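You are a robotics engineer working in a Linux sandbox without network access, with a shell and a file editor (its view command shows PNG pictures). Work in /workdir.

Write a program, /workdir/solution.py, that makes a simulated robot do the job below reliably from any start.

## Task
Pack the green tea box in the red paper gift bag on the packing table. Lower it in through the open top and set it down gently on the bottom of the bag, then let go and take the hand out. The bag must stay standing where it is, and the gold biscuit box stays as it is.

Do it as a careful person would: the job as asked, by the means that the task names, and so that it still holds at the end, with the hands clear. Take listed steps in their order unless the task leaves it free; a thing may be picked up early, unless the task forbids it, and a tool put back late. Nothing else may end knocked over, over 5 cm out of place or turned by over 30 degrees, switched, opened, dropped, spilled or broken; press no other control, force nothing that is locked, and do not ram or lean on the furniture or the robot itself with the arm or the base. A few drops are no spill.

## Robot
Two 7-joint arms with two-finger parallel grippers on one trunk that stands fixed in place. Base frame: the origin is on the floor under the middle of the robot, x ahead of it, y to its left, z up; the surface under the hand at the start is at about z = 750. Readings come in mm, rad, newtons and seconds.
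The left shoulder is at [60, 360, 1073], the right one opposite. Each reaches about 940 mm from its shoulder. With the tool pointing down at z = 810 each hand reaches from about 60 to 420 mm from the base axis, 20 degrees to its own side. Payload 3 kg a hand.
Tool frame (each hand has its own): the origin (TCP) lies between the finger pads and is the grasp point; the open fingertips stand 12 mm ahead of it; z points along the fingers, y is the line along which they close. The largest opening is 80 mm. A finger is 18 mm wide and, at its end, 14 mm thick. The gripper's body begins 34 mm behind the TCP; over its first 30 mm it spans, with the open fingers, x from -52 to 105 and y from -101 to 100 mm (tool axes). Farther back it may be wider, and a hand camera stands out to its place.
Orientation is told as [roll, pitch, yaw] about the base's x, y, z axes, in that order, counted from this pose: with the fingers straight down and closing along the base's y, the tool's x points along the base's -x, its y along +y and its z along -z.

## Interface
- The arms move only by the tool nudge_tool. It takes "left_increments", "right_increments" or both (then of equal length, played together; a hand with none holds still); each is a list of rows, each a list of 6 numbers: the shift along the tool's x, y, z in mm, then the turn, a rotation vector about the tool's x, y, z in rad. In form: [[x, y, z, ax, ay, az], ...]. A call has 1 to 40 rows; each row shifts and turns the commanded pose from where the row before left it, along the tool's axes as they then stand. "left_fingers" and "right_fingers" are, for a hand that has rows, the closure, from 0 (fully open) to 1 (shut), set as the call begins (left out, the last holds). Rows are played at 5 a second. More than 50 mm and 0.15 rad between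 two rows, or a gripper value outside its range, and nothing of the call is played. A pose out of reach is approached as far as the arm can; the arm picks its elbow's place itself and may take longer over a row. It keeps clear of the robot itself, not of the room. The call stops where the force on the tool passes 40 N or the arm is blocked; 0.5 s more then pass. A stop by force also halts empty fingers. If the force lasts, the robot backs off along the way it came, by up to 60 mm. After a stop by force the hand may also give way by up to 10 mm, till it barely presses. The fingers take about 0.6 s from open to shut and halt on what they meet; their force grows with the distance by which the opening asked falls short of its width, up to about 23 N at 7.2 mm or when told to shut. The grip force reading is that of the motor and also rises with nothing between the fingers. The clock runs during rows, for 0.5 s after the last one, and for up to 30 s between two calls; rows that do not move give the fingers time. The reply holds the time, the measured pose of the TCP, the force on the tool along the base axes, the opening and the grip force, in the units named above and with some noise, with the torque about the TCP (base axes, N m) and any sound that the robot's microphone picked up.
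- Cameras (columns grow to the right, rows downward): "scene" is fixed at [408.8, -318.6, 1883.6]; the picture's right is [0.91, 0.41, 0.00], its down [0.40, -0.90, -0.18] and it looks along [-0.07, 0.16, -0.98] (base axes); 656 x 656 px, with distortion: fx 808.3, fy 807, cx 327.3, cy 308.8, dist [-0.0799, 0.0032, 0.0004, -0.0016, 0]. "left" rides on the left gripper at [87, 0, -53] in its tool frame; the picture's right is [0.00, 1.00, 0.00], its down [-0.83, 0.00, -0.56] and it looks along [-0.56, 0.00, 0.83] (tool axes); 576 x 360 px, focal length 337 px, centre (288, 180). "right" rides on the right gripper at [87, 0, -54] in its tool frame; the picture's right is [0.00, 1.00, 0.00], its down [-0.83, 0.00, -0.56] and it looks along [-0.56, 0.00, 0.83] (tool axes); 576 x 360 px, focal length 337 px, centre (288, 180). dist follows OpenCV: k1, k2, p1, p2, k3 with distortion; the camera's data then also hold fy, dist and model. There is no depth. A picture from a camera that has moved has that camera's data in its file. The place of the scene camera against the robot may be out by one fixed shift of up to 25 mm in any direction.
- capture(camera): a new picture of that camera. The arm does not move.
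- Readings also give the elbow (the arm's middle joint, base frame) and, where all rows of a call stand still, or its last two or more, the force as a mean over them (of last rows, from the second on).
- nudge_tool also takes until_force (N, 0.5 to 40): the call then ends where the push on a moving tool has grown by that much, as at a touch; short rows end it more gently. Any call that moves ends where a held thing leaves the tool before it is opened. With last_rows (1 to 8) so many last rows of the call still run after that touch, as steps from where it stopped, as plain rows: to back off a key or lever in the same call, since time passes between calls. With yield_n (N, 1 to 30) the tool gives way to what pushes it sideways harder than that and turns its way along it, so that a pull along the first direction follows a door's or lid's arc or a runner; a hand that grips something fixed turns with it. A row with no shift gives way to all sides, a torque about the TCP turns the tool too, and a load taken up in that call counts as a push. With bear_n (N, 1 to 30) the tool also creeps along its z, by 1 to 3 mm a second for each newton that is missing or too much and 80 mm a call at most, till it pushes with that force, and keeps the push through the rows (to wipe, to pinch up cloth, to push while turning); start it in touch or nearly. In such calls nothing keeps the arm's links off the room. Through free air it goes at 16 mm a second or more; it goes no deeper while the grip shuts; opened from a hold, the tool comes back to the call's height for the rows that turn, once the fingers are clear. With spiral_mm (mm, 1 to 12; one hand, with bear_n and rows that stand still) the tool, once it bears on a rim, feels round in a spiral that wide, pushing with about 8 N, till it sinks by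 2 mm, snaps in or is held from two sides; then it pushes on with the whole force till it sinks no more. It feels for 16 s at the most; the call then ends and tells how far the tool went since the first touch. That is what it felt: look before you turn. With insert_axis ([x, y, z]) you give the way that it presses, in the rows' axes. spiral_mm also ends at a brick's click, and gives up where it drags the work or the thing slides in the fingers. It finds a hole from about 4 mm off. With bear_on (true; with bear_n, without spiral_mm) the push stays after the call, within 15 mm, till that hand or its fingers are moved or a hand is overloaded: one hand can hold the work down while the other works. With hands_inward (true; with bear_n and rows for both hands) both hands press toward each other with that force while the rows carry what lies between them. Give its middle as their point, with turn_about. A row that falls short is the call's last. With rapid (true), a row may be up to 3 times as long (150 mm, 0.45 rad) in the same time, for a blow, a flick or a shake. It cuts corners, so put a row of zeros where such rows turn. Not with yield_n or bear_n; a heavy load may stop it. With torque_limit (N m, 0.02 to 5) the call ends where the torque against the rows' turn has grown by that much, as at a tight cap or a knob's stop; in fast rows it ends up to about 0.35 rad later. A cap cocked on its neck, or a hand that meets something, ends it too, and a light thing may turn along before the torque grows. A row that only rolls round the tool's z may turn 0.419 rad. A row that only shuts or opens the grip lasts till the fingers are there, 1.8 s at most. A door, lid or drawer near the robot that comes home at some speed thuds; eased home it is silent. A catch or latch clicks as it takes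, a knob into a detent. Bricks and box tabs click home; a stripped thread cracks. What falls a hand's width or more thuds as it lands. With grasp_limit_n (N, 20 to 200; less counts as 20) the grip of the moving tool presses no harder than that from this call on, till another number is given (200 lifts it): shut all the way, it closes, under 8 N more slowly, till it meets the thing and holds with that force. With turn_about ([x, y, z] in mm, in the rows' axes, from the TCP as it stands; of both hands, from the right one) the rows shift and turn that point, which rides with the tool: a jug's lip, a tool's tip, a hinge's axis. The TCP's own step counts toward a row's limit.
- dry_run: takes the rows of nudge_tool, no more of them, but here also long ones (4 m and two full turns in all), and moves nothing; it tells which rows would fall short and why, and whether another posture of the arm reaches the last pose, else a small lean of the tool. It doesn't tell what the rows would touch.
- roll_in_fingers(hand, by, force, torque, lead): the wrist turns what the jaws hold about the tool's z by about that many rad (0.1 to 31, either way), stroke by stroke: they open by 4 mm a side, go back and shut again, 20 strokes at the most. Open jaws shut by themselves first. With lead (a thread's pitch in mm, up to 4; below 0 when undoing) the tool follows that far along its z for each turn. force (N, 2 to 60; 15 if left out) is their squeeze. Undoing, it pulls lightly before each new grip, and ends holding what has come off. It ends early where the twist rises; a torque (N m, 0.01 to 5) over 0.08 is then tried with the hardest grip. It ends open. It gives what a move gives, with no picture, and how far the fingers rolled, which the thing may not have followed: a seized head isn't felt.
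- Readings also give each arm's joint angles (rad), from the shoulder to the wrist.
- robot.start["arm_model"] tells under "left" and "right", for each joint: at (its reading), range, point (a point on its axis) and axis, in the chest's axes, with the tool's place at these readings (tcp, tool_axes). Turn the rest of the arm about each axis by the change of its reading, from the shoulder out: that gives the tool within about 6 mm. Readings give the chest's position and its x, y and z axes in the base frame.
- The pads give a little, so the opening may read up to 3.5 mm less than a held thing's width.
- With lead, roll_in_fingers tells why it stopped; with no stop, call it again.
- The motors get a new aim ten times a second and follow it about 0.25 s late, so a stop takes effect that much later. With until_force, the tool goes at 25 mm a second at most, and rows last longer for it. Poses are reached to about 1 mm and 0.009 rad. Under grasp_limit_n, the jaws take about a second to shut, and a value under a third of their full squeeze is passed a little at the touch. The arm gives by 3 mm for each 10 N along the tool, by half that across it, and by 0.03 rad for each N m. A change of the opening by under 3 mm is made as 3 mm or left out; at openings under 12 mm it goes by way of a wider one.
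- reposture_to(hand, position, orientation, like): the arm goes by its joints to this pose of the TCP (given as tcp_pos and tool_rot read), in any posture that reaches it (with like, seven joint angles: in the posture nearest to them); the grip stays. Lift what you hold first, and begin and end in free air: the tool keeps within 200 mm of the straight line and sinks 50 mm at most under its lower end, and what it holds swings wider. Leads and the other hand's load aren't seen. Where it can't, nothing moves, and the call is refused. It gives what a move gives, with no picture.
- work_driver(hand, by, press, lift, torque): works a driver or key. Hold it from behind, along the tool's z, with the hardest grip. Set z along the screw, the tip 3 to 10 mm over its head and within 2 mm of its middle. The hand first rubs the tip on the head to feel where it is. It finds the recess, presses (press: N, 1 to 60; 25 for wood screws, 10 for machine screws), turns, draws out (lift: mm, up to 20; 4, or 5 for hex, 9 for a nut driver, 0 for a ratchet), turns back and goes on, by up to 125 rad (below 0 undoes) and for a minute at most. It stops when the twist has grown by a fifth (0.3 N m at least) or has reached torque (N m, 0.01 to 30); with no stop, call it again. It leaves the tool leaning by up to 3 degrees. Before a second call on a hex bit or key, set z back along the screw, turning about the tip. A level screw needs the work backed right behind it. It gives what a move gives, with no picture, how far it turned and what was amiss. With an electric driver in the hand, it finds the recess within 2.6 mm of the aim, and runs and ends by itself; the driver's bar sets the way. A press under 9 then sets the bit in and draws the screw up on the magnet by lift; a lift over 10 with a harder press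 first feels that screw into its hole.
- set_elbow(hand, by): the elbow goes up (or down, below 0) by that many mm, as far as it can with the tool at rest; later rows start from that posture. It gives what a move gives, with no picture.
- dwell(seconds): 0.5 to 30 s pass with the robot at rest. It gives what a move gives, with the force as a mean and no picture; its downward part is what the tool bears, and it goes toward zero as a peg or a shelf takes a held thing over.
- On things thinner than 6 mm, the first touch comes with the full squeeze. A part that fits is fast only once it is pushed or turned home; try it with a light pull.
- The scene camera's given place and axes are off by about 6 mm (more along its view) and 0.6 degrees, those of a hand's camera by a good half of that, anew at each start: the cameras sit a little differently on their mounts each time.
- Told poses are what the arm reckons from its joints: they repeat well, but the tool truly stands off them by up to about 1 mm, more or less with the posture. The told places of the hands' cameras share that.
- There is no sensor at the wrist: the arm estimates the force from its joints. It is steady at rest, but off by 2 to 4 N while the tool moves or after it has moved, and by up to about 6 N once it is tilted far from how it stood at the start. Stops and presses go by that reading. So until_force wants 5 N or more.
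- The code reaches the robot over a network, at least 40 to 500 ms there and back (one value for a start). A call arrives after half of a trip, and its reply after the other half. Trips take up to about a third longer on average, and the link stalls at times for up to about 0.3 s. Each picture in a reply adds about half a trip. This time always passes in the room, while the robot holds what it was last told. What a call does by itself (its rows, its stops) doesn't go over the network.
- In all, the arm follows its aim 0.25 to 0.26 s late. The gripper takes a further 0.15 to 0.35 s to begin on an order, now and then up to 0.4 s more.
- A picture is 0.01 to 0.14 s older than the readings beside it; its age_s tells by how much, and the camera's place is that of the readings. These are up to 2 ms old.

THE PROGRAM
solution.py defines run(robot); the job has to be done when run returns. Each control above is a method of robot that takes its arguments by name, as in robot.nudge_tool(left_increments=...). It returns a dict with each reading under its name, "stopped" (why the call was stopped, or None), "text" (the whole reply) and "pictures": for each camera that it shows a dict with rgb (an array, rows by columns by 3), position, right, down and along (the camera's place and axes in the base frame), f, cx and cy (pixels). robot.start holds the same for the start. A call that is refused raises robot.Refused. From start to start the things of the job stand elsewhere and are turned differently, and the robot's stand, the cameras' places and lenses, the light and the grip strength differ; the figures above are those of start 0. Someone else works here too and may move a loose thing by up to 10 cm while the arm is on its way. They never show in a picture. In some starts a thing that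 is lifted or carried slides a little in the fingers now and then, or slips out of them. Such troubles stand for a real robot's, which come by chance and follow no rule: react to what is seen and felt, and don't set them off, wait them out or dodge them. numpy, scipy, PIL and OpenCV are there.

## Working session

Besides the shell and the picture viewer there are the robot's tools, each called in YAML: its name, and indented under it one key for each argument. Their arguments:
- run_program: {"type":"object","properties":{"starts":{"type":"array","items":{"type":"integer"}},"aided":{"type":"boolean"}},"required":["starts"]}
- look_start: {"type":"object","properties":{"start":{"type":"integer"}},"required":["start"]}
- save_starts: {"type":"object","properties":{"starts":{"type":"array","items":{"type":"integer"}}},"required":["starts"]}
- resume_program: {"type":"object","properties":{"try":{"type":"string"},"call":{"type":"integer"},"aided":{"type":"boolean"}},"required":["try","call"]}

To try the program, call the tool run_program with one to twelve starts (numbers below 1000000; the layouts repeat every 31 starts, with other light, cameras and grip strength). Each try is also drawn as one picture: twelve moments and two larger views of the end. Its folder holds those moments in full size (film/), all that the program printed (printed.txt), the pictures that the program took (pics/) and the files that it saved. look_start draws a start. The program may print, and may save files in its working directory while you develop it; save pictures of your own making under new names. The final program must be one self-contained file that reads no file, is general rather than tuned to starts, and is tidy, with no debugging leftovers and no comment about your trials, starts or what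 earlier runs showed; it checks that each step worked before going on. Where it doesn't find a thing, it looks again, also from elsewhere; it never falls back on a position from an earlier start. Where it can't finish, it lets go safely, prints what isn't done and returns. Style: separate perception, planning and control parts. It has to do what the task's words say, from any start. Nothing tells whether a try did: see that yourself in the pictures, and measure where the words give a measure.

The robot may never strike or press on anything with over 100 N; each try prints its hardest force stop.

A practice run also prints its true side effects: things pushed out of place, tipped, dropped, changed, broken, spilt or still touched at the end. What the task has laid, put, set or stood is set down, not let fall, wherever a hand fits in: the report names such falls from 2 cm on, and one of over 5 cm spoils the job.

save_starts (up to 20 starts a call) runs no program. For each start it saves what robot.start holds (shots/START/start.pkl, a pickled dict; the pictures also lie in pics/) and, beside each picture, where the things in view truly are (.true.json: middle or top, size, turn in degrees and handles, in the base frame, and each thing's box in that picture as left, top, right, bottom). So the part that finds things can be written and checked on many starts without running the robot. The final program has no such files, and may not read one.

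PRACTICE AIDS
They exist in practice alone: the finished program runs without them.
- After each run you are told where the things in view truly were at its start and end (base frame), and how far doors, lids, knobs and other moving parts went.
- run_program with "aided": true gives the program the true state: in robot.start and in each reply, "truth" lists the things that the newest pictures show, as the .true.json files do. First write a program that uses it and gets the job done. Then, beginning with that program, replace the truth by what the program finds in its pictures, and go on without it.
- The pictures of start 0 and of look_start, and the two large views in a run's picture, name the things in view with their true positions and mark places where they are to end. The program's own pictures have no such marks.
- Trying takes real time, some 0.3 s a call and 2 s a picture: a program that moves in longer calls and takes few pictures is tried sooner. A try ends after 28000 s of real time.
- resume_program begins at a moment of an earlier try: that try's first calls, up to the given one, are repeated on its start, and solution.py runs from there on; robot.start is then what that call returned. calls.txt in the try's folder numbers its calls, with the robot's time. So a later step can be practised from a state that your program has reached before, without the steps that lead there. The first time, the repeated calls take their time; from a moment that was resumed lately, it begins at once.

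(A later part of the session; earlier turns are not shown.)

View /workdir/dev/m.png

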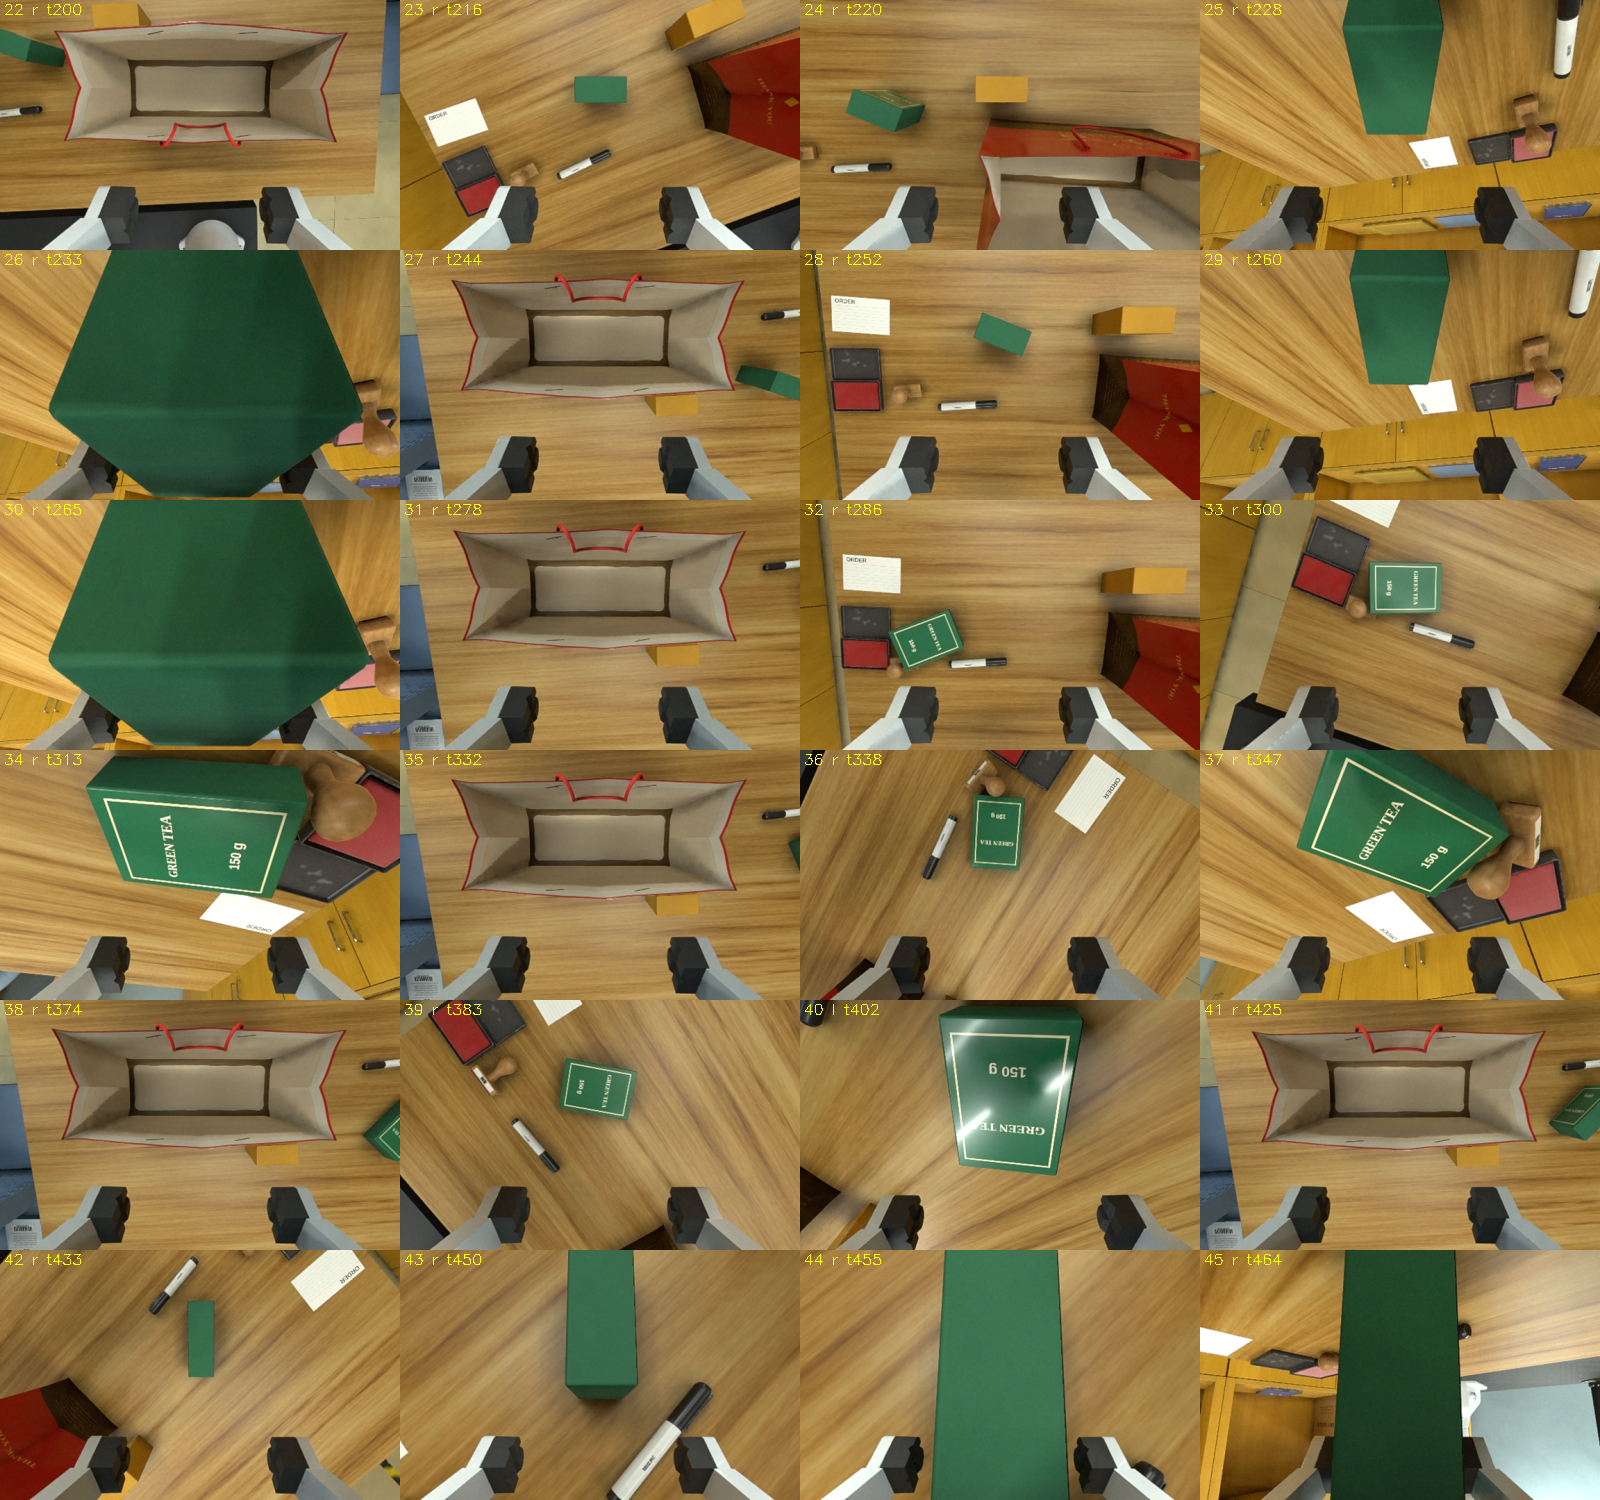

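```bash
cd /workdir; grep -n "^[A-Z]\|sight_pen\|40 N (" runs/064_start136/log.txt | cut -c1-150 | head -150; tail -60 runs/064_start136/log.txt | grep -v "sight_pen: None" | cut -c1-150 | tail -30
```

```text
23:    sight_pen: [465.9 130.3 759.5] y-86
24:Move h130 l ln0 o0 w54 gap1 to [400. -30.]
36:Setback: the load slipped out of the fingers.
50:Move h130 l ln0 o0 w54 gap1 to [400. -30.]
62:Setback: the load slipped out of the fingers.
76:Move h130 r ln0 o35 w54 gap-2 to [402.8   4.9]
86:Setback: the load slipped out of the fingers.
98:Move h130 l ln0 o18 w54 gap1 to [398.6 -47.9]
130:Pack h130 r ln22 o28 w70 gap30
140:Setback: the load slipped out of the fingers.
156:Pack h130 r ln22 o28 w70 gap35
166:Setback: the load slipped out of the fingers.
182:Pack h130 r ln22 o28 w70 gap39
192:Setback: the load slipped out of the fingers.
208:Pack h130 r ln22 o28 w70 gap47
220:Setback: the load slipped out of the fingers.
236:Pack h130 r ln22 o28 w70 gap56
247:Setback: the load slipped out of the fingers.
265:Drag r gap27 ln15 [560.2 139.1 772.5] y24.9 to [400.   60.  772.5] y24.9
297:Drag r gap46 ln15 [480.4  94.9 772.5] y22.9 to [400.   90.  772.5] y22.9
315:Tip r gap45 ln0 [406.3  87.2 772.5] y22.6 to [375.5 161.1 795. ] y22.6
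321:Setback: a move of the right hand ended early (stopped in row 17 (right hand): the force on the tool changed by as much as was asked; the commande
332:Drag r gap31 ln15 [407.6  88.3 772.5] y23.2 to [400.    0.  772.5] y53.2
355:Drag r gap40 ln15 [395.6  11.8 772.5] y49.8 to [370.  150.  772.5] y79.8
374:Tip r gap21 ln0 [374.5 143.6 772.5] y70.3 to [449.8 116.7 795. ] y70.3
396:Move h90 l ln35 o-45 w70 gap18 to [422.4  98.3]
403:Setback: a move of the left hand ended early (stopped in row 15 (left hand): the force on the tool changed by as much as was asked; the commanded 
420:Move h90 l ln-35 o45 w70 gap13 to [450.6 100.2]
452:Pack h130 r ln22 o28 w70 gap59
463:Setback: the load slipped out of the fingers.
482:Pack h130 r ln22 o28 w70 gap78
495:Setback: the load slipped out of the fingers.
516:Drag r gap20 ln-45 [ 371.4 -197.8  772.5] y-74.7 to [370.  150.  772.5] y75.3
540:Drag l gap23 ln15 [ 374.9 -112.4  772.5] y-80.8 to [400.   60.  772.5] y-80.8
568:Tip l gap38 ln0 [401.6  56.2 772.5] y-79.4 to [480.2  71.  795. ] y-79.4
594:Move h90 r ln-35 o45 w70 gap40 to [478.8 106.7]
625:Pack h130 r ln22 o28 w70 gap80
638:Setback: the load slipped out of the fingers.
656:Drag r gap42 ln15 [310.9 -31.3 772.5] y29.6 to [370.    0.  772.5] y29.6
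663:  t929 r 32r [341.2  -7.7 807.5] hd-60 ln15 w64.3 F[-0.9, -0.4, 0.9] q[-0.94, -0.9, 1.88, 2.46, 1.56, 1.04, -2.28] stopped in row 21 (right hand):
679:Tip r gap26 ln0 [344.  -13.8 772.5] y30.0 to [304.   55.5 795. ] y30.0
698:Move h90 r ln-45 o45 w70 gap73 to [392.2  83.9]
731:Pack h130 r ln22 o28 w70 gap95
741:Setback: the load slipped out of the fingers.
753:Pack h130 r ln22 o28 w70 gap56
763:Setback: the load slipped out of the fingers.
775:Pack h130 r ln22 o28 w70 gap105
790:Setback: the box has shifted in the fingers.
792:Setback: the load slipped out of the fingers.
806:Move h90 r ln-35 o45 w70 gap13 to [332.2 -23.9]
836:Pack h130 r ln22 o28 w70 gap67
846:Setback: the load slipped out of the fingers.
858:Pack h130 r ln22 o28 w70 gap31
868:Setback: the load slipped out of the fingers.
880:Pack h130 r ln22 o28 w70 gap30
906:The tea box is packed in the bag.
908:    sight_pen: None
911:    sight_pen: None
914:    sight_pen: None
918:    sight_pen: None
921:    sight_pen: None
924:    sight_pen: None
927:    sight_pen: None
930:    sight_pen: None
933:    sight_pen: None
936:    sight_pen: None
940:    sight_pen: None
945:    sight_pen: None
948:    sight_pen: None
951:    sight_pen: None
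952:Not done: the pen is not back in its place.
  t1320 r 4r [ 465.1  181.2 1133.8] hd90 ln-38 w56.4 F[0.4, -0.4, -1.1] q[-1.12, -1.14, 1.35, 1.83, 1.76, 1.57, 1.71]  
  pic165 right
  t1322 r 8r [ 286.6   74.9 1132.4] hd90 ln-26 w56.4 F[2.0, -0.7, -1.9] q[-0.56, -1.35, 1.01, 2.34, 1.47, 1.71, 1.77]  
  pic166 right
  t1326 r 14r [ 466.2 -104.4 1133.5] hd90 ln-25 w56.4 F[-0.2, -2.2, -0.5] q[-1.05, -1.03, 1.04, 2.26, 1.26, 1.72, 1.28]  
  pic167 right
  t1328 r 8r [ 499.7  -54.7 1132.8] hd90 ln-25 w56.4 F[-0.3, -0.6, -2.5] q[-1.14, -0.99, 1.17, 2.1, 1.31, 1.68, 1.37]  
  pic168 right
  t1332 r 14r [ 499.3  221.1 1132.3] hd90 ln-38 w56.4 F[1.9, -2.0, -1.2] q[-1.26, -1.04, 1.52, 1.62, 1.69, 1.45, 1.77]  
  pic169 right
  t1337 r 20r [ 497.6 -405.4 1133.6] hd90 ln-26 w56.4 F[1.3, 0.2, -0.4] q[-1.56, -0.68, 1.0, 2.19, 0.89, 1.71, 0.78]  
  pic170 right
  t1341 l 14r [ 554.9  650.6 1133.4] hd-180 ln-26 w80.0 F[-0.1, 1.3, -0.3] q[-1.36, 0.74, 1.36, 1.38, -0.75, 2.02, -0.08]  
  pic171 left
  t1350 r 40r [ 728.8  -29.6 1131.6] hd-19 ln-26 w56.4 F[0.9, -0.2, -0.9] q[-2.1, -0.53, 2.46, 1.41, -0.0, 0.99, -2.32]  
  t1351 r 4r [ 746.7   -0.7 1131.4] hd-0 ln-25 w56.4 F[-0.4, -0.8, -1.2] q[-2.13, -0.59, 2.46, 1.34, 0.18, 0.92, -2.72]  
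  pic172 right
    plan_giving_way: [ 343.5 -211.7 1326. ]
  t1356 r 19r [ 343.5 -210.7 1325. ] hd-0 ln-0 w56.4 F[1.7, -0.1, -0.9] q[-1.85, 0.78, 2.71, 2.01, -0.32, 1.85, -2.26]  
  t1360 l 20r [ 801.3  295.  1135.7] hd90 ln-25 w80.0 F[0.1, -0.1, -0.1] q[-0.09, 1.04, 1.1, 0.56, -1.34, 1.94, -1.29]  
  pic173 left
  t1364 r 14r [ 744.8 -349.3 1131.3] hd-0 ln-25 w56.4 F[0.8, -1.2, -0.3] q[-1.13, 0.51, 1.33, 1.8, -0.72, 0.83, -2.69]  
  pic174 right
  t1368 l 14r [ 800.1  594.9 1132.9] hd90 ln-26 w80.0 F[-0.3, -1.3, -0.6] q[-0.61, 1.0, 1.12, 0.76, -1.33, 1.73, -1.57]  
  pic175 left
Not done: the pen is not back in its place.
  t1371 r 14r [ 481.4  -71.7 1148.1] hd-0 ln-26 w56.4 F[1.6, -0.9, 0.1] q[-1.64, 0.46, 2.41, 2.31, -0.76, 0.97, -2.0]  
  pic176 right
    sight_box: gold [539.6 -69.6 815. ] y-88.5 m0.58 True
    sight_box: gold [539.5 -69.7 815. ] y-88.7 m0.72 True
```

```bash
cd /workdir && ls && wc -l src/* && cat src/0_head.py && cat src/4_job.py
```

```text
dev
pics
runs
shots
solution.py
src
start0
  202 src/0_head.py
  435 src/1_perception.py
  737 src/2_planning.py
  134 src/3_control.py
  424 src/4_job.py
 1932 total
"""Pack the green tea box in the red paper gift bag.

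The hand with its camera is as wide as the bag's mouth, and the bag is deeper than the hand is long.
So the box is gripped near one upper corner with the hand leaning towards its camera: the lean keeps
the forearm above the rim and lets the hand enter one side after the other. It goes in beside the
cord handle, which hangs into the middle of the bag.

If the box slips out of the fingers, it is found again and stood upright. Should it have pushed the
marker pen away, the pen is laid back at the end.

Lengths are in mm, angles in rad, places in the base frame. The parts: shapes, perception, planning,
control, and the job itself.
"""
from copy import copy
from dataclasses import dataclass, replace
from functools import cached_property
from itertools import accumulate, islice, product, tee

import cv2
import numpy as np
from scipy.ndimage import map_coordinates
from scipy.optimize import least_squares
from scipy.spatial.distance import cdist
from scipy.spatial.transform import Rotation

# ======================================================================================================
# Shapes
# ======================================================================================================

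HANDS = ("left", "right")
CAMERAS = ("scene", *HANDS)
UP = np.array([0.0, 0.0, 1.0])
TABLE_Z = 750.0
RIM_Z = TABLE_Z + 296.0     # where the pale lining meets the red edge
BAG_SIZE = (368.0, 166.0, 305.0)

# Length, width and height of a box as it stands upright, lies on its narrow side or lies flat.
UPRIGHT, ON_SIDE, FLAT = (90.0, 45.0, 130.0), (130.0, 45.0, 90.0), (130.0, 90.0, 45.0)

# The marker pen on the table; its length points to the cap. The white barrel's middle lies behind its own.
PEN, BARREL_LENGTH, BARREL_BEHIND = (138.0, 18.0, 19.0), 82.0, 22.0

# The rim from above, anticlockwise: x along the bag, y away from the robot. The ends are folded in.
HALF_RIM = np.array([[0, -73], [75, -70], [150, -68], [182, -69.5], [171.5, -35], [161, 0], [171.5, 35],
                     [182, 68.5], [150, 69.5], [75, 76], [0, 80.5]])
RIM_OUTLINE = np.vstack([HALF_RIM, HALF_RIM[-2:0:-1] * [-1, 1]])


def direction(angle):
    return np.array([np.cos(angle), np.sin(angle), 0.0])


def yaw_matrix(angle):
    cos, sin = np.cos(angle), np.sin(angle)
    return np.array([[cos, -sin, 0.0], [sin, cos, 0.0], [0.0, 0.0, 1.0]])


def turn_matrix(vector):
    return cv2.Rodrigues(np.asarray(vector, float))[0]


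def turn_vector(matrix):
    return Rotation.from_matrix(matrix).as_rotvec()


def azimuth(vector):
    return float(np.arctan2(vector[1], vector[0]))


def wrap(angle, period=2 * np.pi):
    return (angle + period / 2) % period - period / 2


def at_height(point, z):
    return np.array([point[0], point[1], z], float)


def flat_distance(a, b):
    return float(np.hypot(a[0] - b[0], a[1] - b[1]))


@dataclass(frozen=True, eq=False)
class Frame:
    """A measured tool pose; the columns of axes are the tool's x, y and z."""
    point: np.ndarray
    axes: np.ndarray


@dataclass(frozen=True, eq=False)
class Pose:
    """A tool pose, told by how it differs from one with the fingers straight down.

    heading is the azimuth of the side that carries the camera; lean tilts the wrist to that side, and
    roll tilts it to the right of that.
    """
    point: np.ndarray
    heading: float
    lean: float
    roll: float = 0.0

    @cached_property
    def axes(self):
        return yaw_matrix(self.heading) @ turn_matrix([0, self.lean, 0]) @ turn_matrix([np.pi + self.roll, 0, 0])

    @staticmethod
    def of(frame):
        heading, lean, roll = Rotation.from_matrix(frame.axes).as_euler("ZYX")
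        return Pose(frame.point, heading, lean, wrap(roll - np.pi))

    def shifted(self, shift):
        return replace(self, point=self.point + shift)

    def raised_to(self, z):
        return replace(self, point=at_height(self.point, z))

    def backed(self, distance):
        return self.shifted(-distance * self.axes[:, 2])

    def going_with(self, box, moved):
        """The pose that is to the moved box what this one is to the box."""
        turn = wrap(moved.yaw - box.yaw, np.pi)
        point = moved.centre + yaw_matrix(turn) @ (self.point - box.centre)
        return replace(self, point=point, heading=self.heading + turn)

    def towards(self, goal, share, swing):
        """That share of the way to the goal, on which the heading turns by swing in all."""
        return Pose(self.point + share * (goal.point - self.point), self.heading + share * swing,
                    self.lean + share * (goal.lean - self.lean), self.roll + share * (goal.roll - self.roll))

    def steps_to(self, goal, shift, turn):
        """Even steps to the goal, none longer than shift and turn; the heading takes the short way."""
        swing = wrap(goal.heading - self.heading)
        angle = np.linalg.norm([swing, goal.lean - self.lean, goal.roll - self.roll])
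        count = max(1, int(np.ceil(max(np.linalg.norm(goal.point - self.point) / shift, angle / turn))))
        return [self.towards(goal, share, swing) for share in np.arange(1, count + 1) / count]


@dataclass(frozen=True, eq=False)
class Block:
    """A cuboid; the columns of axes run along its length, width and height."""
    centre: np.ndarray
    axes: np.ndarray
    size: tuple

    SIGNS = np.array(list(product((-0.5, 0.5), repeat=3)))

    @staticmethod
    def resting(place, yaw, size):
        return Block(at_height(place, TABLE_Z + size[2] / 2), yaw_matrix(yaw), size)

    @property
    def yaw(self):
        return azimuth(self.axes[:, 0])

    @property
    def corners(self):
        return self.centre + (self.SIGNS * self.size) @ self.axes.T

    def distance(self, points):
        """Signed distance of points from the surface."""
        beyond = np.abs((points - self.centre) @ self.axes) - np.array(self.size) / 2
        return np.linalg.norm(np.maximum(beyond, 0), axis=-1) + np.minimum(beyond.max(axis=-1), 0)

    def seen_from(self, tool):
        """The same cuboid in the frame of a tool."""
        return Block((self.centre - tool.point) @ tool.axes, tool.axes.T @ self.axes, self.size)

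    def carried_by(self, tool):
        """The inverse of seen_from."""
        return Block(tool.point + tool.axes @ self.centre, tool.axes @ self.axes, self.size)


@dataclass(frozen=True, eq=False)
class Bag:
    """The standing bag: the middle of its rim and the direction of its length."""
    centre: np.ndarray
    yaw: float

    def point(self, along, across, height):
        return at_height(self.centre, TABLE_Z) + yaw_matrix(self.yaw) @ [along, across, height]

    @property
    def rim(self):
        return self.centre + RIM_OUTLINE @ yaw_matrix(self.yaw)[:, :2].T

    @property
    def rim_points(self):
        return np.linspace(self.rim, np.roll(self.rim, -1, axis=0), 8, endpoint=False).reshape(-1, 3)

    @property
    def block(self):
        return Block.resting(self.centre, self.yaw, BAG_SIZE)

    def holds(self, box):
        return self.block.distance(box.centre) < -20.0


def displacement(thing, other, radius):
    """How far the ends of a box or bag of that half length lie from those of the other."""
    return flat_distance(thing.centre, other.centre) + radius * abs(wrap(thing.yaw - other.yaw, np.pi))


# ======================================================================================================
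# The job
# ======================================================================================================

MOST_ROUNDS, MOST_SETBACKS_IN_A_ROW, MOST_PEN_ROUNDS = 60, 6, 5
SEARCH_PLACES = [np.array([x, y, TABLE_Z]) for x in (500.0, 800.0) for y in (0.0, 350.0, -350.0, 650.0)]
ALL_ROUND = np.pi / 2 * np.arange(4)

# The looks at the tea box: how far aside in x and y, from what distance, and the match that will do.
TEA_LOOKS = ((0, 0, 400, 0.85), (0, 0, 400, 0.85), (60, 0, 450, 0.85), (-60, 0, 450, 0.8), (0, 60, 450, 0.7),
             (0, 0, 370, 0.7))


def round_about(place):
    return [place + 180 * direction(bearing) for bearing in ALL_ROUND]


class Job:
    def __init__(self, robot):
        self.body, self.scene = Body(robot), Scene()
        self.mounts = dict.fromkeys(CAMERAS, np.zeros(6))
        self.uncalibrated = set(HANDS)
        self.hands = list(HANDS)        # in the order of preference
        self.packers = []               # those that reach into the bag
        self.table_views = []           # by the free hands since the last setback
        self.taken_from = None          # the hand's pose at the last grasp
        self.as_found = None            # the bag, the gold box and the pen before anything was handled
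        self.has_slipped = self.set_down_in_bag = False
        self.note_roughly([self.view(camera, robot.start["pictures"].get(camera)) for camera in CAMERAS])

    # ---- Looking ----

    def view(self, camera, picture=None):
        view = View(picture or self.body.picture(camera), camera in HANDS, self.mounts[camera])
        if camera in self.uncalibrated and self.body.opening(camera) > FULL_OPENING - 2:
            mount = fit_mount(view.mounted(np.zeros(6)), self.body.tool(camera), self.body.opening(camera))
            if mount is not None:
                self.mounts[camera] = view.mount = mount
                self.uncalibrated.remove(camera)
        if camera in HANDS and not self.body.loads[camera]:
            self.table_views.append(view)
        return view

    def note_roughly(self, views):
        """Fill in what is not known from the best of these pictures."""
        if not self.scene.bag:
            score, bag = max(map(guess_bag, views), key=lambda guess: guess[0])
            self.scene.bag = bag if score > 0.22 else None
        if not self.scene.tea:
            self.scene.tea = best_box(map(sight_tea, views), 0.45)
        if not self.scene.gold:
            self.scene.gold = best_box(map(sight_gold, views), 0.6)

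    def look_at(self, target, headings, distance):
        """A picture from above by a free hand; None if none gets there."""
        stances = [stance for stance in self.stances() if not stance.load]
        motion = plan_look(stances, target, headings, distance, self.scene.everything)
        if not motion:
            return None
        self.travel(motion)
        return self.view(motion.hand)

    def search(self, name):
        """Look about until the bag or the tea box is known roughly."""
        if not getattr(self.scene, name):
            self.note_roughly([self.view(camera) for camera in CAMERAS])
        for place in SEARCH_PLACES:
            if getattr(self.scene, name):
                return
            view = self.look_at(place, (0.0, np.pi), 600.0)
            self.note_roughly([view] * bool(view) + [self.view("scene")])
        if not getattr(self.scene, name):
            raise Setback(f"the {name} was not found")

    def measure_bag(self):
        """Fit the bag's rim in a picture from above; gives that picture."""
        for distance in (310.0, 310.0, 340.0, 280.0):
            self.search("bag")
            guess = self.scene.bag
            self.choose_hands()
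            view = self.look_at(guess.centre, guess.yaw + ALL_ROUND[1::2], distance)
            if not view:
                continue
            score, rough = guess_bag(view)
            fit = fit_rim(view, rough)
            if fit.match > 0.6 and fit.length > 600 and fit.ends > 60:
                self.scene.bag = fit.bag
                return view
            self.scene.bag = rough if score > 0.22 else None
        raise Setback("the bag's rim could not be made out")

    def measure_tea(self):
        """Fit the tea box in a picture from above, stepping aside if glare spoils the fit; gives that picture."""
        for aside_x, aside_y, distance, least_match in TEA_LOOKS:
            self.search("tea")
            guess = self.scene.tea
            view = self.look_at(guess.centre + [aside_x, aside_y, guess.size[2] / 2], guess.yaw + ALL_ROUND, distance)
            if not view:
                continue
            seen = sight_tea(view)
            self.scene.tea = best_box([seen], 0.45)
            if seen and seen.whole and seen.match > least_match and flat_distance(seen.block.centre, guess.centre) < 50:
                return view
        raise Setback("the tea box could not be made out")

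    def measure_gold(self, view):
        """Fit the gold box in that picture, or in one of its own if it stands near the tea box and is not seen well."""
        def fits_in(view):
            seen = view and sight_gold(view)
            if seen and seen.match > 0.7 and (seen.whole or not self.scene.gold):
                self.scene.gold = seen.block
                return seen.whole
            return False

        if not fits_in(view) and self.scene.gold and flat_distance(self.scene.gold.centre, self.scene.tea.centre) < 250:
            fits_in(self.look_at(self.scene.gold.centre + UPRIGHT[2] / 2 * UP, self.scene.gold.yaw + ALL_ROUND, 400.0))

    def find_pen(self, places):
        """The pen in the hands' latest pictures, else where the scene camera has it or at those places; or None."""
        pen = first_of(map(sight_pen, reversed(self.table_views)))
        if pen:
            return pen
        hint = sight_pen(self.view("scene"))
        views = (self.look_at(place, ALL_ROUND, 450.0) for place in ([hint.centre] if hint else []) + places)
        return first_of(map(sight_pen, filter(None, views)))

    def survey(self):
        """Measure the things anew; gives whether the tea box is seen in the bag."""
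        view = self.measure_bag()
        seen = sight_tea(view)
        if seen and self.scene.bag.holds(seen.block):
            return True
        view = self.measure_tea()
        if self.scene.bag.holds(self.scene.tea):
            return True
        self.measure_gold(view)
        return False

    def check_load(self, hand):
        """See how the box sits in the fingers now; gives the picture."""
        view = self.view(hand)
        load = sight_held_box(view, self.body.tool(hand), self.body.loads[hand])
        if load:
            self.body.loads[hand] = load
        return view, bool(load)

    # ---- Moving ----

    def stances(self):
        """How the arms stand, and then the other postures that a free arm could change to."""
        present = [self.body.stance(hand) for hand in self.hands]
        others = [repostured(stance, swivel) for stance in present for swivel in SWIVELS if not stance.load]
        return present + [stance for stance in others if stance]

    def choose_hands(self):
        """Prefer an arm that can pack, and of those the one nearer to its work."""
        self.packers = [hand for hand in HANDS if can_pack(self.body.stance(hand), self.scene)]
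        things = [thing.centre for thing in (self.scene.bag, self.scene.tea) if thing]
        farthest = {hand: max(flat_distance(chain.shoulder, thing) for thing in things)
                    for hand, chain in self.body.chains.items()}
        self.hands.sort(key=lambda hand: (hand not in self.packers, farthest[hand]))

    def make_room(self, *motions):
        """Take the other arm out of the way of these motions, if it is in it."""
        busy, other = self.body.stance(motions[0].hand), HANDS[1 - HANDS.index(motions[0].hand)]
        swept = np.vstack([motion.spheres for motion in motions])
        gap = gap_between(self.body.stance(other).spheres, swept)
        if gap > 35.0:
            return
        postures = [stance for stance in self.stances() if stance.chain.hand == other]
        motion = first_of(plan_giving_way(idle, busy, swept, self.scene.everything, margin)
                          for margin in (50.0, 15.0) if margin > gap for idle in postures)
        if motion:
            self.body.assume(motion.start)
            self.body.move(other, motion.waypoints)
        elif gap < 0:
            raise Setback("the other arm can't get out of the way")

    def travel(self, motion, *then, pace=None):
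        self.make_room(motion, *then)
        self.body.assume(motion.start)
        self.body.move(motion.hand, motion.waypoints, pace)

    def come_close(self, approach, *then):
        """Bring the open hand over the tea box and see that it is still where it was; gives the box."""
        self.body.set_fingers(approach.hand, approach.start.opening)
        self.travel(approach, *then)
        view = self.view(approach.hand)
        seen = refit_box(view, view.green, self.scene.tea, (40, 20, 12, 8))
        if seen.match < 0.6 or displacement(seen.block, self.scene.tea, 45.0) > 10:
            raise Setback("the tea box has moved")
        return seen.block

    def pick_up(self, pick, *then):
        """Close the fingers on the tea box; gives the hand."""
        body, hand = self.body, pick.approach.hand
        self.scene.tea = self.come_close(pick.approach, pick.descent, *then)
        pose = pick.grip.on(self.scene.tea)
        try:
            body.feel_along(hand, [pose.backed(STAND_OFF - 10), pose])
            expected = self.scene.tea.seen_from(body.tool(hand))
            between = sight_held_box(self.view(hand), body.tool(hand), expected)
            if not between or np.linalg.norm(between.centre - expected.centre) > 7:
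                raise Setback("the tea box is not between the fingers")
            body.take(hand, replace(between, centre=between.centre * [1, 0, 1]))
        except Setback:
            body.set_fingers(hand, pick.grip.opening)
            body.move(hand, [pose.backed(STAND_OFF)], GENTLE_PACE)
            raise
        self.taken_from = body.pose(hand)
        return hand

    def carry_to(self, hand, poses, planned=None):
        """Take the held box to just above the table, level, with the hand at the first of these places that will do."""
        stance = self.body.stance(hand)
        level = (replace(pose, lean=level_lean(pose, stance.load)) for pose in poses)
        motion = first_of(plan_put(stance, pose, self.scene.bystanders, margin, floor)
                          for pose in level for margins in MARGINS for floor in FLOORS for margin in margins) or planned
        if not motion:
            raise Setback("there is no room to put the box down")
        self.travel(replace(motion, start=stance), pace=GENTLE_PACE)

    def put_down(self, hand, poses, planned=None):
        """Stand the held box on the table with the hand at one of these places, and draw the hand back."""
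        body = self.body
        self.carry_to(hand, poses, planned)
        self.check_load(hand)
        if abs(level_lean(body.pose(hand), body.loads[hand]) - body.pose(hand).lean) > np.radians(4):
            self.carry_to(hand, [body.pose(hand)])
        self.let_go(hand, 28.0)
        body.back_off(hand, STAND_OFF)

    def let_go(self, hand, slack):
        self.body.touch_down(hand, slack)
        self.scene.tea = as_resting(self.body.loads[hand].carried_by(self.body.tool(hand)))
        self.body.set_fingers(hand, RELEASE_OPENING)

    def hover_over_bag(self, hand):
        """Carry the held box over the bag's mouth, following the bag if it has been moved; gives the way in.

        The box hides most of the rim from this hand's camera; where that leaves doubt, the free hand looks.
        """
        body, bag_steady = self.body, False
        for _ in range(3):
            bag, packing = self.scene.bag, plan_packing(body.stance(hand), self.scene)
            if not packing:
                raise Setback("the hand can't get into the bag from here")
            self.travel(packing.carry, packing.descent)
            view, load_seen = self.check_load(hand)
            lean = level_lean(packing.descent.end.pose, body.loads[hand])
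            if not load_seen or abs(lean - PACKING_LEAN) > np.radians(6):
                raise Setback("the box has shifted in the fingers")
            if bag_steady or shows_in_place(view, bag):
                return packing.entry.waypoints(bag, lean)
            self.measure_bag()
            bag_steady = displacement(self.scene.bag, bag, 100.0) < 10
        raise Setback("the bag is not where it was measured")

    # ---- Steps ----

    def pack(self, step):
        """Take the box, lower it to the bottom of the bag, let go and take the hand out."""
        body, hand = self.body, self.pick_up(step.pick, step.lift)
        body.move(hand, step.lift.waypoints[:1], GENTLE_PACE)
        body.move(hand, step.lift.waypoints[1:])
        way_in = self.hover_over_bag(hand)
        way_in.append(resting_pose(way_in[-1], body.loads[hand]).shifted(20 * UP))
        try:
            body.feel_along(hand, way_in)
            self.let_go(hand, 18.0)
            self.set_down_in_bag = True
        finally:
            height = body.pose(hand).point[2]
            body.move(hand, [pose for pose in reversed(way_in) if pose.point[2] > height], (8.0, 0.03))

    def move(self, step):
        self.put_down(self.pick_up(step.pick, step.carry), [step.carry.end.pose], step.carry)

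    def begin_stroke(self, step):
        """Bring the fingertips over the box; gives the hand and its way, fitted to where the box is seen from there."""
        seen = self.come_close(step.approach, step.stroke)
        return step.stroke.hand, [pose.going_with(self.scene.tea, seen) for pose in step.stroke.waypoints]

    def tip(self, step):
        hand, way = self.begin_stroke(step)
        self.body.feel_along(hand, way[:1])
        self.body.move(hand, way[1:], TIP_PACE)
        self.scene.tea = step.after

    def drag(self, step):
        """Bear on the box and slide it; if the fingertips catch on the way, the next step begins from there."""
        body, (hand, way) = self.body, self.begin_stroke(step)
        body.feel_along(hand, [way[0].backed(20.0)])
        if not body.play(hand, [way[0].backed(-8.0)], TOUCH_PACE, until_force=TOUCH_FORCE):
            raise Setback("the fingertips did not meet the box")
        under_hand = self.scene.tea.seen_from(body.tool(hand))
        body.play(hand, way[1:-1], DRAG_PACE, bear_n=DRAG_FORCE)
        self.scene.tea = as_resting(under_hand.carried_by(body.tool(hand)))
        body.play(hand, [body.pose(hand).shifted(STAND_OFF * UP)], LOADED_PACE)

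    def choose_step(self):
        """Plan; if nothing can be done, see more of the table round the tea box and beside the bag, and plan again."""
        tea, bag = self.scene.tea, self.scene.bag
        round_tea = [(place, ALL_ROUND, 450.0) for place in round_about(tea.centre)]
        beside_bag = [(bag.point(0, across, 0), bag.yaw + ALL_ROUND[1::2], 520.0) for across in (200, -200)]
        for looks in ([], round_tea + beside_bag):
            for look in looks:
                self.look_at(*look)
            self.scene.clutter = Clutter(self.table_views, self.scene.tea)
            self.choose_hands()
            step = self.packers and StepPlanner(self.stances(), self.packers).next_step(self.scene)
            if step:
                return step
        raise Setback("no arm finds a way to take the box into the bag")

    def clear_hands(self):
        """Stand a held box down, open the fingers and take the hands up."""
        for hand in HANDS:
            if self.body.loads[hand]:
                self.put_down(hand, poses_to_put_back(self.body.stance(hand), self.taken_from, self.scene))
            self.body.set_fingers(hand, max(self.body.opening(hand), RELEASE_OPENING))
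            stance = self.body.stance(hand)
            lift = lowest(stance.spheres[:len(HAND_SPHERES)]) < RIM_Z and plan_lift(stance, self.scene.everything)
            if lift:
                self.travel(lift)

    # ---- After a fall ----

    def lay_pen_back(self, pen, before):
        for place in round_about((pen.centre + before.centre) / 2) + [pen.centre]:
            view = self.look_at(place, pen.yaw + ALL_ROUND, 450.0)
        pen = (view and sight_pen(view)) or pen
        self.scene.clutter = Clutter(self.table_views, pen)
        step = plan_pen_return(self.stances(), pen, before, self.scene.bystanders)
        if not step:
            raise Setback("no arm finds a way to lay the pen back")
        body, pick, hand = self.body, step.pick, step.carry.hand
        body.set_fingers(hand, PEN_OPENING)
        self.travel(pick.approach, pick.descent, step.carry)
        if pen_match(self.view(hand), pen) < 0.5:
            raise Setback("the pen has moved")
        try:
            body.feel_along(hand, pick.descent.waypoints)
            body.take(hand, pick.loaded.load)
            body.play(hand, step.carry.waypoints, GENTLE_PACE)
            body.touch_down(hand, 6.0)
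        finally:
            body.set_fingers(hand, PEN_OPENING)
            body.back_off(hand, STAND_OFF)

    def restore_pen(self, before):
        """Lay the pen back if it has been pushed away; gives whether it is seen in its place."""
        for _ in range(MOST_PEN_ROUNDS):
            try:
                self.clear_hands()
                self.table_views = []
                pen = self.find_pen([before.centre] + round_about(before.centre) + SEARCH_PLACES)
                if not pen or is_in_place(pen, before):
                    return bool(pen)
                self.lay_pen_back(pen, before)
            except Setback as setback:
                print(f"Setback: {setback}.")
        return False

    def gold_stands(self, before):
        views = (self.look_at(place, before.yaw + ALL_ROUND, 420.0)
                 for place in [before.centre] + round_about(before.centre))
        gold = first_of(best_box([sight_gold(view)], 0.6) for view in views if view)
        return bool(gold) and displacement(gold, before, 45.0) < 50.0

    def see_to_surroundings(self):
        """Check what the falling box may have hit. Only the pen is put right: bag and gold box are to be left alone."""
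        bag, gold, pen = self.as_found
        if pen and not self.restore_pen(pen):
            print("Not done: the pen is not back in its place.")
        if displacement(self.scene.bag, bag, 100.0) > 50.0:
            print("Not done: the bag does not stand where it stood.")
        if gold and not self.gold_stands(gold):
            print("Not done: the gold box does not stand as it stood.")

    # ---- The whole ----

    def pack_tea(self):
        """Go on step by step until the tea box is seen in the bag; gives whether it is."""
        setbacks = 0
        for _ in range(MOST_ROUNDS):
            try:
                self.clear_hands()
                if self.survey():
                    return True
                if not self.as_found:
                    self.as_found = self.scene.bag, self.scene.gold, self.find_pen(round_about(self.scene.tea.centre))
                step = self.choose_step()
                {Pack: self.pack, Move: self.move, Tip: self.tip, Drag: self.drag}[type(step)](step)
                setbacks = 0
            except Slip as slip:
                print(f"Setback: {slip}.")
                self.scene.tea = Block.resting(slip.place, 0.0, UPRIGHT)
                self.has_slipped, self.table_views = True, []
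            except Setback as setback:
                print(f"Setback: {setback}.")
                setbacks, self.table_views = setbacks + 1, []
                if setbacks == MOST_SETBACKS_IN_A_ROW:
                    break
        return False

    def run(self):
        packed = self.pack_tea()
        if not packed:
            print("Not done: the tea box is not packed in the bag.")
        elif not self.set_down_in_bag:
            print("Not done: the tea box is in the bag, but it fell in and was not set down.")
        else:
            print("The tea box is packed in the bag.")
        try:
            if packed and self.has_slipped:
                self.see_to_surroundings()
            self.clear_hands()
        except Setback as setback:
            print(f"Not done: the last checks and the clearing of the hands were cut short, as {setback}.")


def run(robot):
    Job(robot).run()
```

```bash
cd /workdir && cat src/3_control.py
```

```text
# ======================================================================================================
# Control
# ======================================================================================================

ROWS_PER_CALL = 40
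TOOL_AT_ZERO = np.diag([-1.0, 1.0, -1.0])
GUARD_FORCE, TOUCH_FORCE, DRAG_FORCE = 10.0, 6.0, 12.0

# The longest shift and turn of one row.
EMPTY_PACE, LOADED_PACE, GENTLE_PACE = (40.0, 0.13), (25.0, 0.08), (12.0, 0.06)
TIP_PACE, DRAG_PACE, CAREFUL_PACE, TOUCH_PACE = (5.0, 0.06), (2.5, 0.025), (5.0, 0.03), (1.5, 0.03)


class Setback(Exception):
    """A step did not turn out as it should."""


class Slip(Setback):
    def __init__(self, place):
        super().__init__("the load slipped out of the fingers")
        self.place = place


class Body:
    """Moves the arms and keeps their readings."""

    def __init__(self, robot):
        self.robot, self.readings = robot, robot.start
        chest = Frame(np.array(robot.start["chest position"], float), np.array(robot.start["chest axes"], float).T)
        self.chains = {hand: Chain(hand, robot.start["arm_model"][hand], chest, self.joints(hand), self.tool(hand))
                       for hand in HANDS}
        self.loads = dict.fromkeys(HANDS)

    def tool(self, hand):
        axes = Rotation.from_euler("xyz", self.readings[f"{hand}_tool_rot"]).as_matrix() @ TOOL_AT_ZERO
        return Frame(np.array(self.readings[f"{hand}_tcp_pos"], float), axes)

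    def pose(self, hand):
        return Pose.of(self.tool(hand))

    def opening(self, hand):
        return self.readings[f"{hand}_gripper_width"]

    def joints(self, hand):
        return np.array(self.readings[f"{hand}_joint angles"], float)

    def stance(self, hand):
        return Stance(self.chains[hand], self.pose(hand), self.joints(hand), self.opening(hand), self.loads[hand])

    def grips(self, hand, load):
        return abs(self.opening(hand) - load.size[1]) < 6.0

    def picture(self, camera):
        return self.robot.capture(camera=camera)["pictures"][camera]

    def command(self, control, **arguments):
        """Gives the reason for a stop, or None."""
        try:
            self.readings = control(**arguments)
        except self.robot.Refused as refusal:
            raise Setback(f"a move was refused ({refusal})") from refusal
        for holder in HANDS:
            if self.loads[holder] and not self.grips(holder, self.loads[holder]):
                self.loads[holder] = None
                raise Slip(self.tool(holder).point)
        return self.readings["stopped"]

    def nudge(self, hand, rows, **options):
        return self.command(self.robot.nudge_tool, **{f"{hand}_increments": rows}, **options)

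    def assume(self, stance):
        """Change to that posture of the arm; the hand ends where it is."""
        hand = stance.chain.hand
        if np.abs(stance.joints - self.joints(hand)).max() > 0.1:
            stopped = self.command(self.robot.reposture_to, hand=hand, like=stance.joints.tolist(),
                                   position=self.readings[f"{hand}_tcp_pos"],
                                   orientation=self.readings[f"{hand}_tool_rot"])
            if stopped:
                raise Setback(f"the {hand} arm did not change its posture ({stopped})")

    def play(self, hand, waypoints, pace, **options):
        """Go along the waypoints; gives why the hand did not get to their end, or None."""
        poses = [self.pose(hand)]
        for waypoint in waypoints:
            poses += poses[-1].steps_to(waypoint, *pace)
        for first in range(0, len(poses) - 1, ROWS_PER_CALL):
            part = poses[first:first + ROWS_PER_CALL + 1]
            rows = [[*map(float, (b.point - a.point) @ a.axes), *map(float, turn_vector(a.axes.T @ b.axes))]
                    for a, b in zip(part, part[1:])]
            stopped = self.nudge(hand, rows, **options)
            if stopped:
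                return stopped
            tool, aim = self.tool(hand), part[-1]
            shift, turn = aim.point - tool.point, turn_vector(tool.axes.T @ aim.axes)
            if np.linalg.norm(shift) > 10 or np.linalg.norm(turn) > 0.05:
                return "the arm fell short"
        return None

    def move(self, hand, waypoints, pace=None, **options):
        stopped = self.play(hand, waypoints, pace or (LOADED_PACE if self.loads[hand] else EMPTY_PACE), **options)
        if stopped:
            raise Setback(f"a move of the {hand} hand ended early ({stopped})")

    def feel_along(self, hand, waypoints):
        self.move(hand, waypoints, CAREFUL_PACE, until_force=GUARD_FORCE)

    def back_off(self, hand, distance):
        self.move(hand, [self.pose(hand).backed(distance)], LOADED_PACE)

    def set_fingers(self, hand, opening):
        self.loads[hand] = None
        for _ in range(3):
            if abs(self.opening(hand) - opening) < 2.0:
                return
            self.nudge(hand, [[0.0] * 6] * 4, **{f"{hand}_fingers": 1 - opening / FULL_OPENING})
        raise Setback("the fingers did not open")

    def take(self, hand, load):
        self.nudge(hand, [[0.0] * 6] * 5, **{f"{hand}_fingers": 1.0})
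        if not self.grips(hand, load):
            raise Setback("the fingers did not get hold")
        self.loads[hand] = load

    def touch_down(self, hand, slack):
        """Lower the load until it stands at the table's height; it may have slid down in the fingers by slack."""
        resting, height = resting_pose(self.pose(hand), self.loads[hand]), np.inf
        for _ in range(4):
            stopped = self.play(hand, [resting.shifted(-6 * UP)], TOUCH_PACE, until_force=TOUCH_FORCE)
            before, height = height, self.tool(hand).point[2] - resting.point[2]
            if height < 3.0 or (height < slack and before - height < 2.0):
                return
        raise Setback(f"the load did not come to rest ({stopped})")
```

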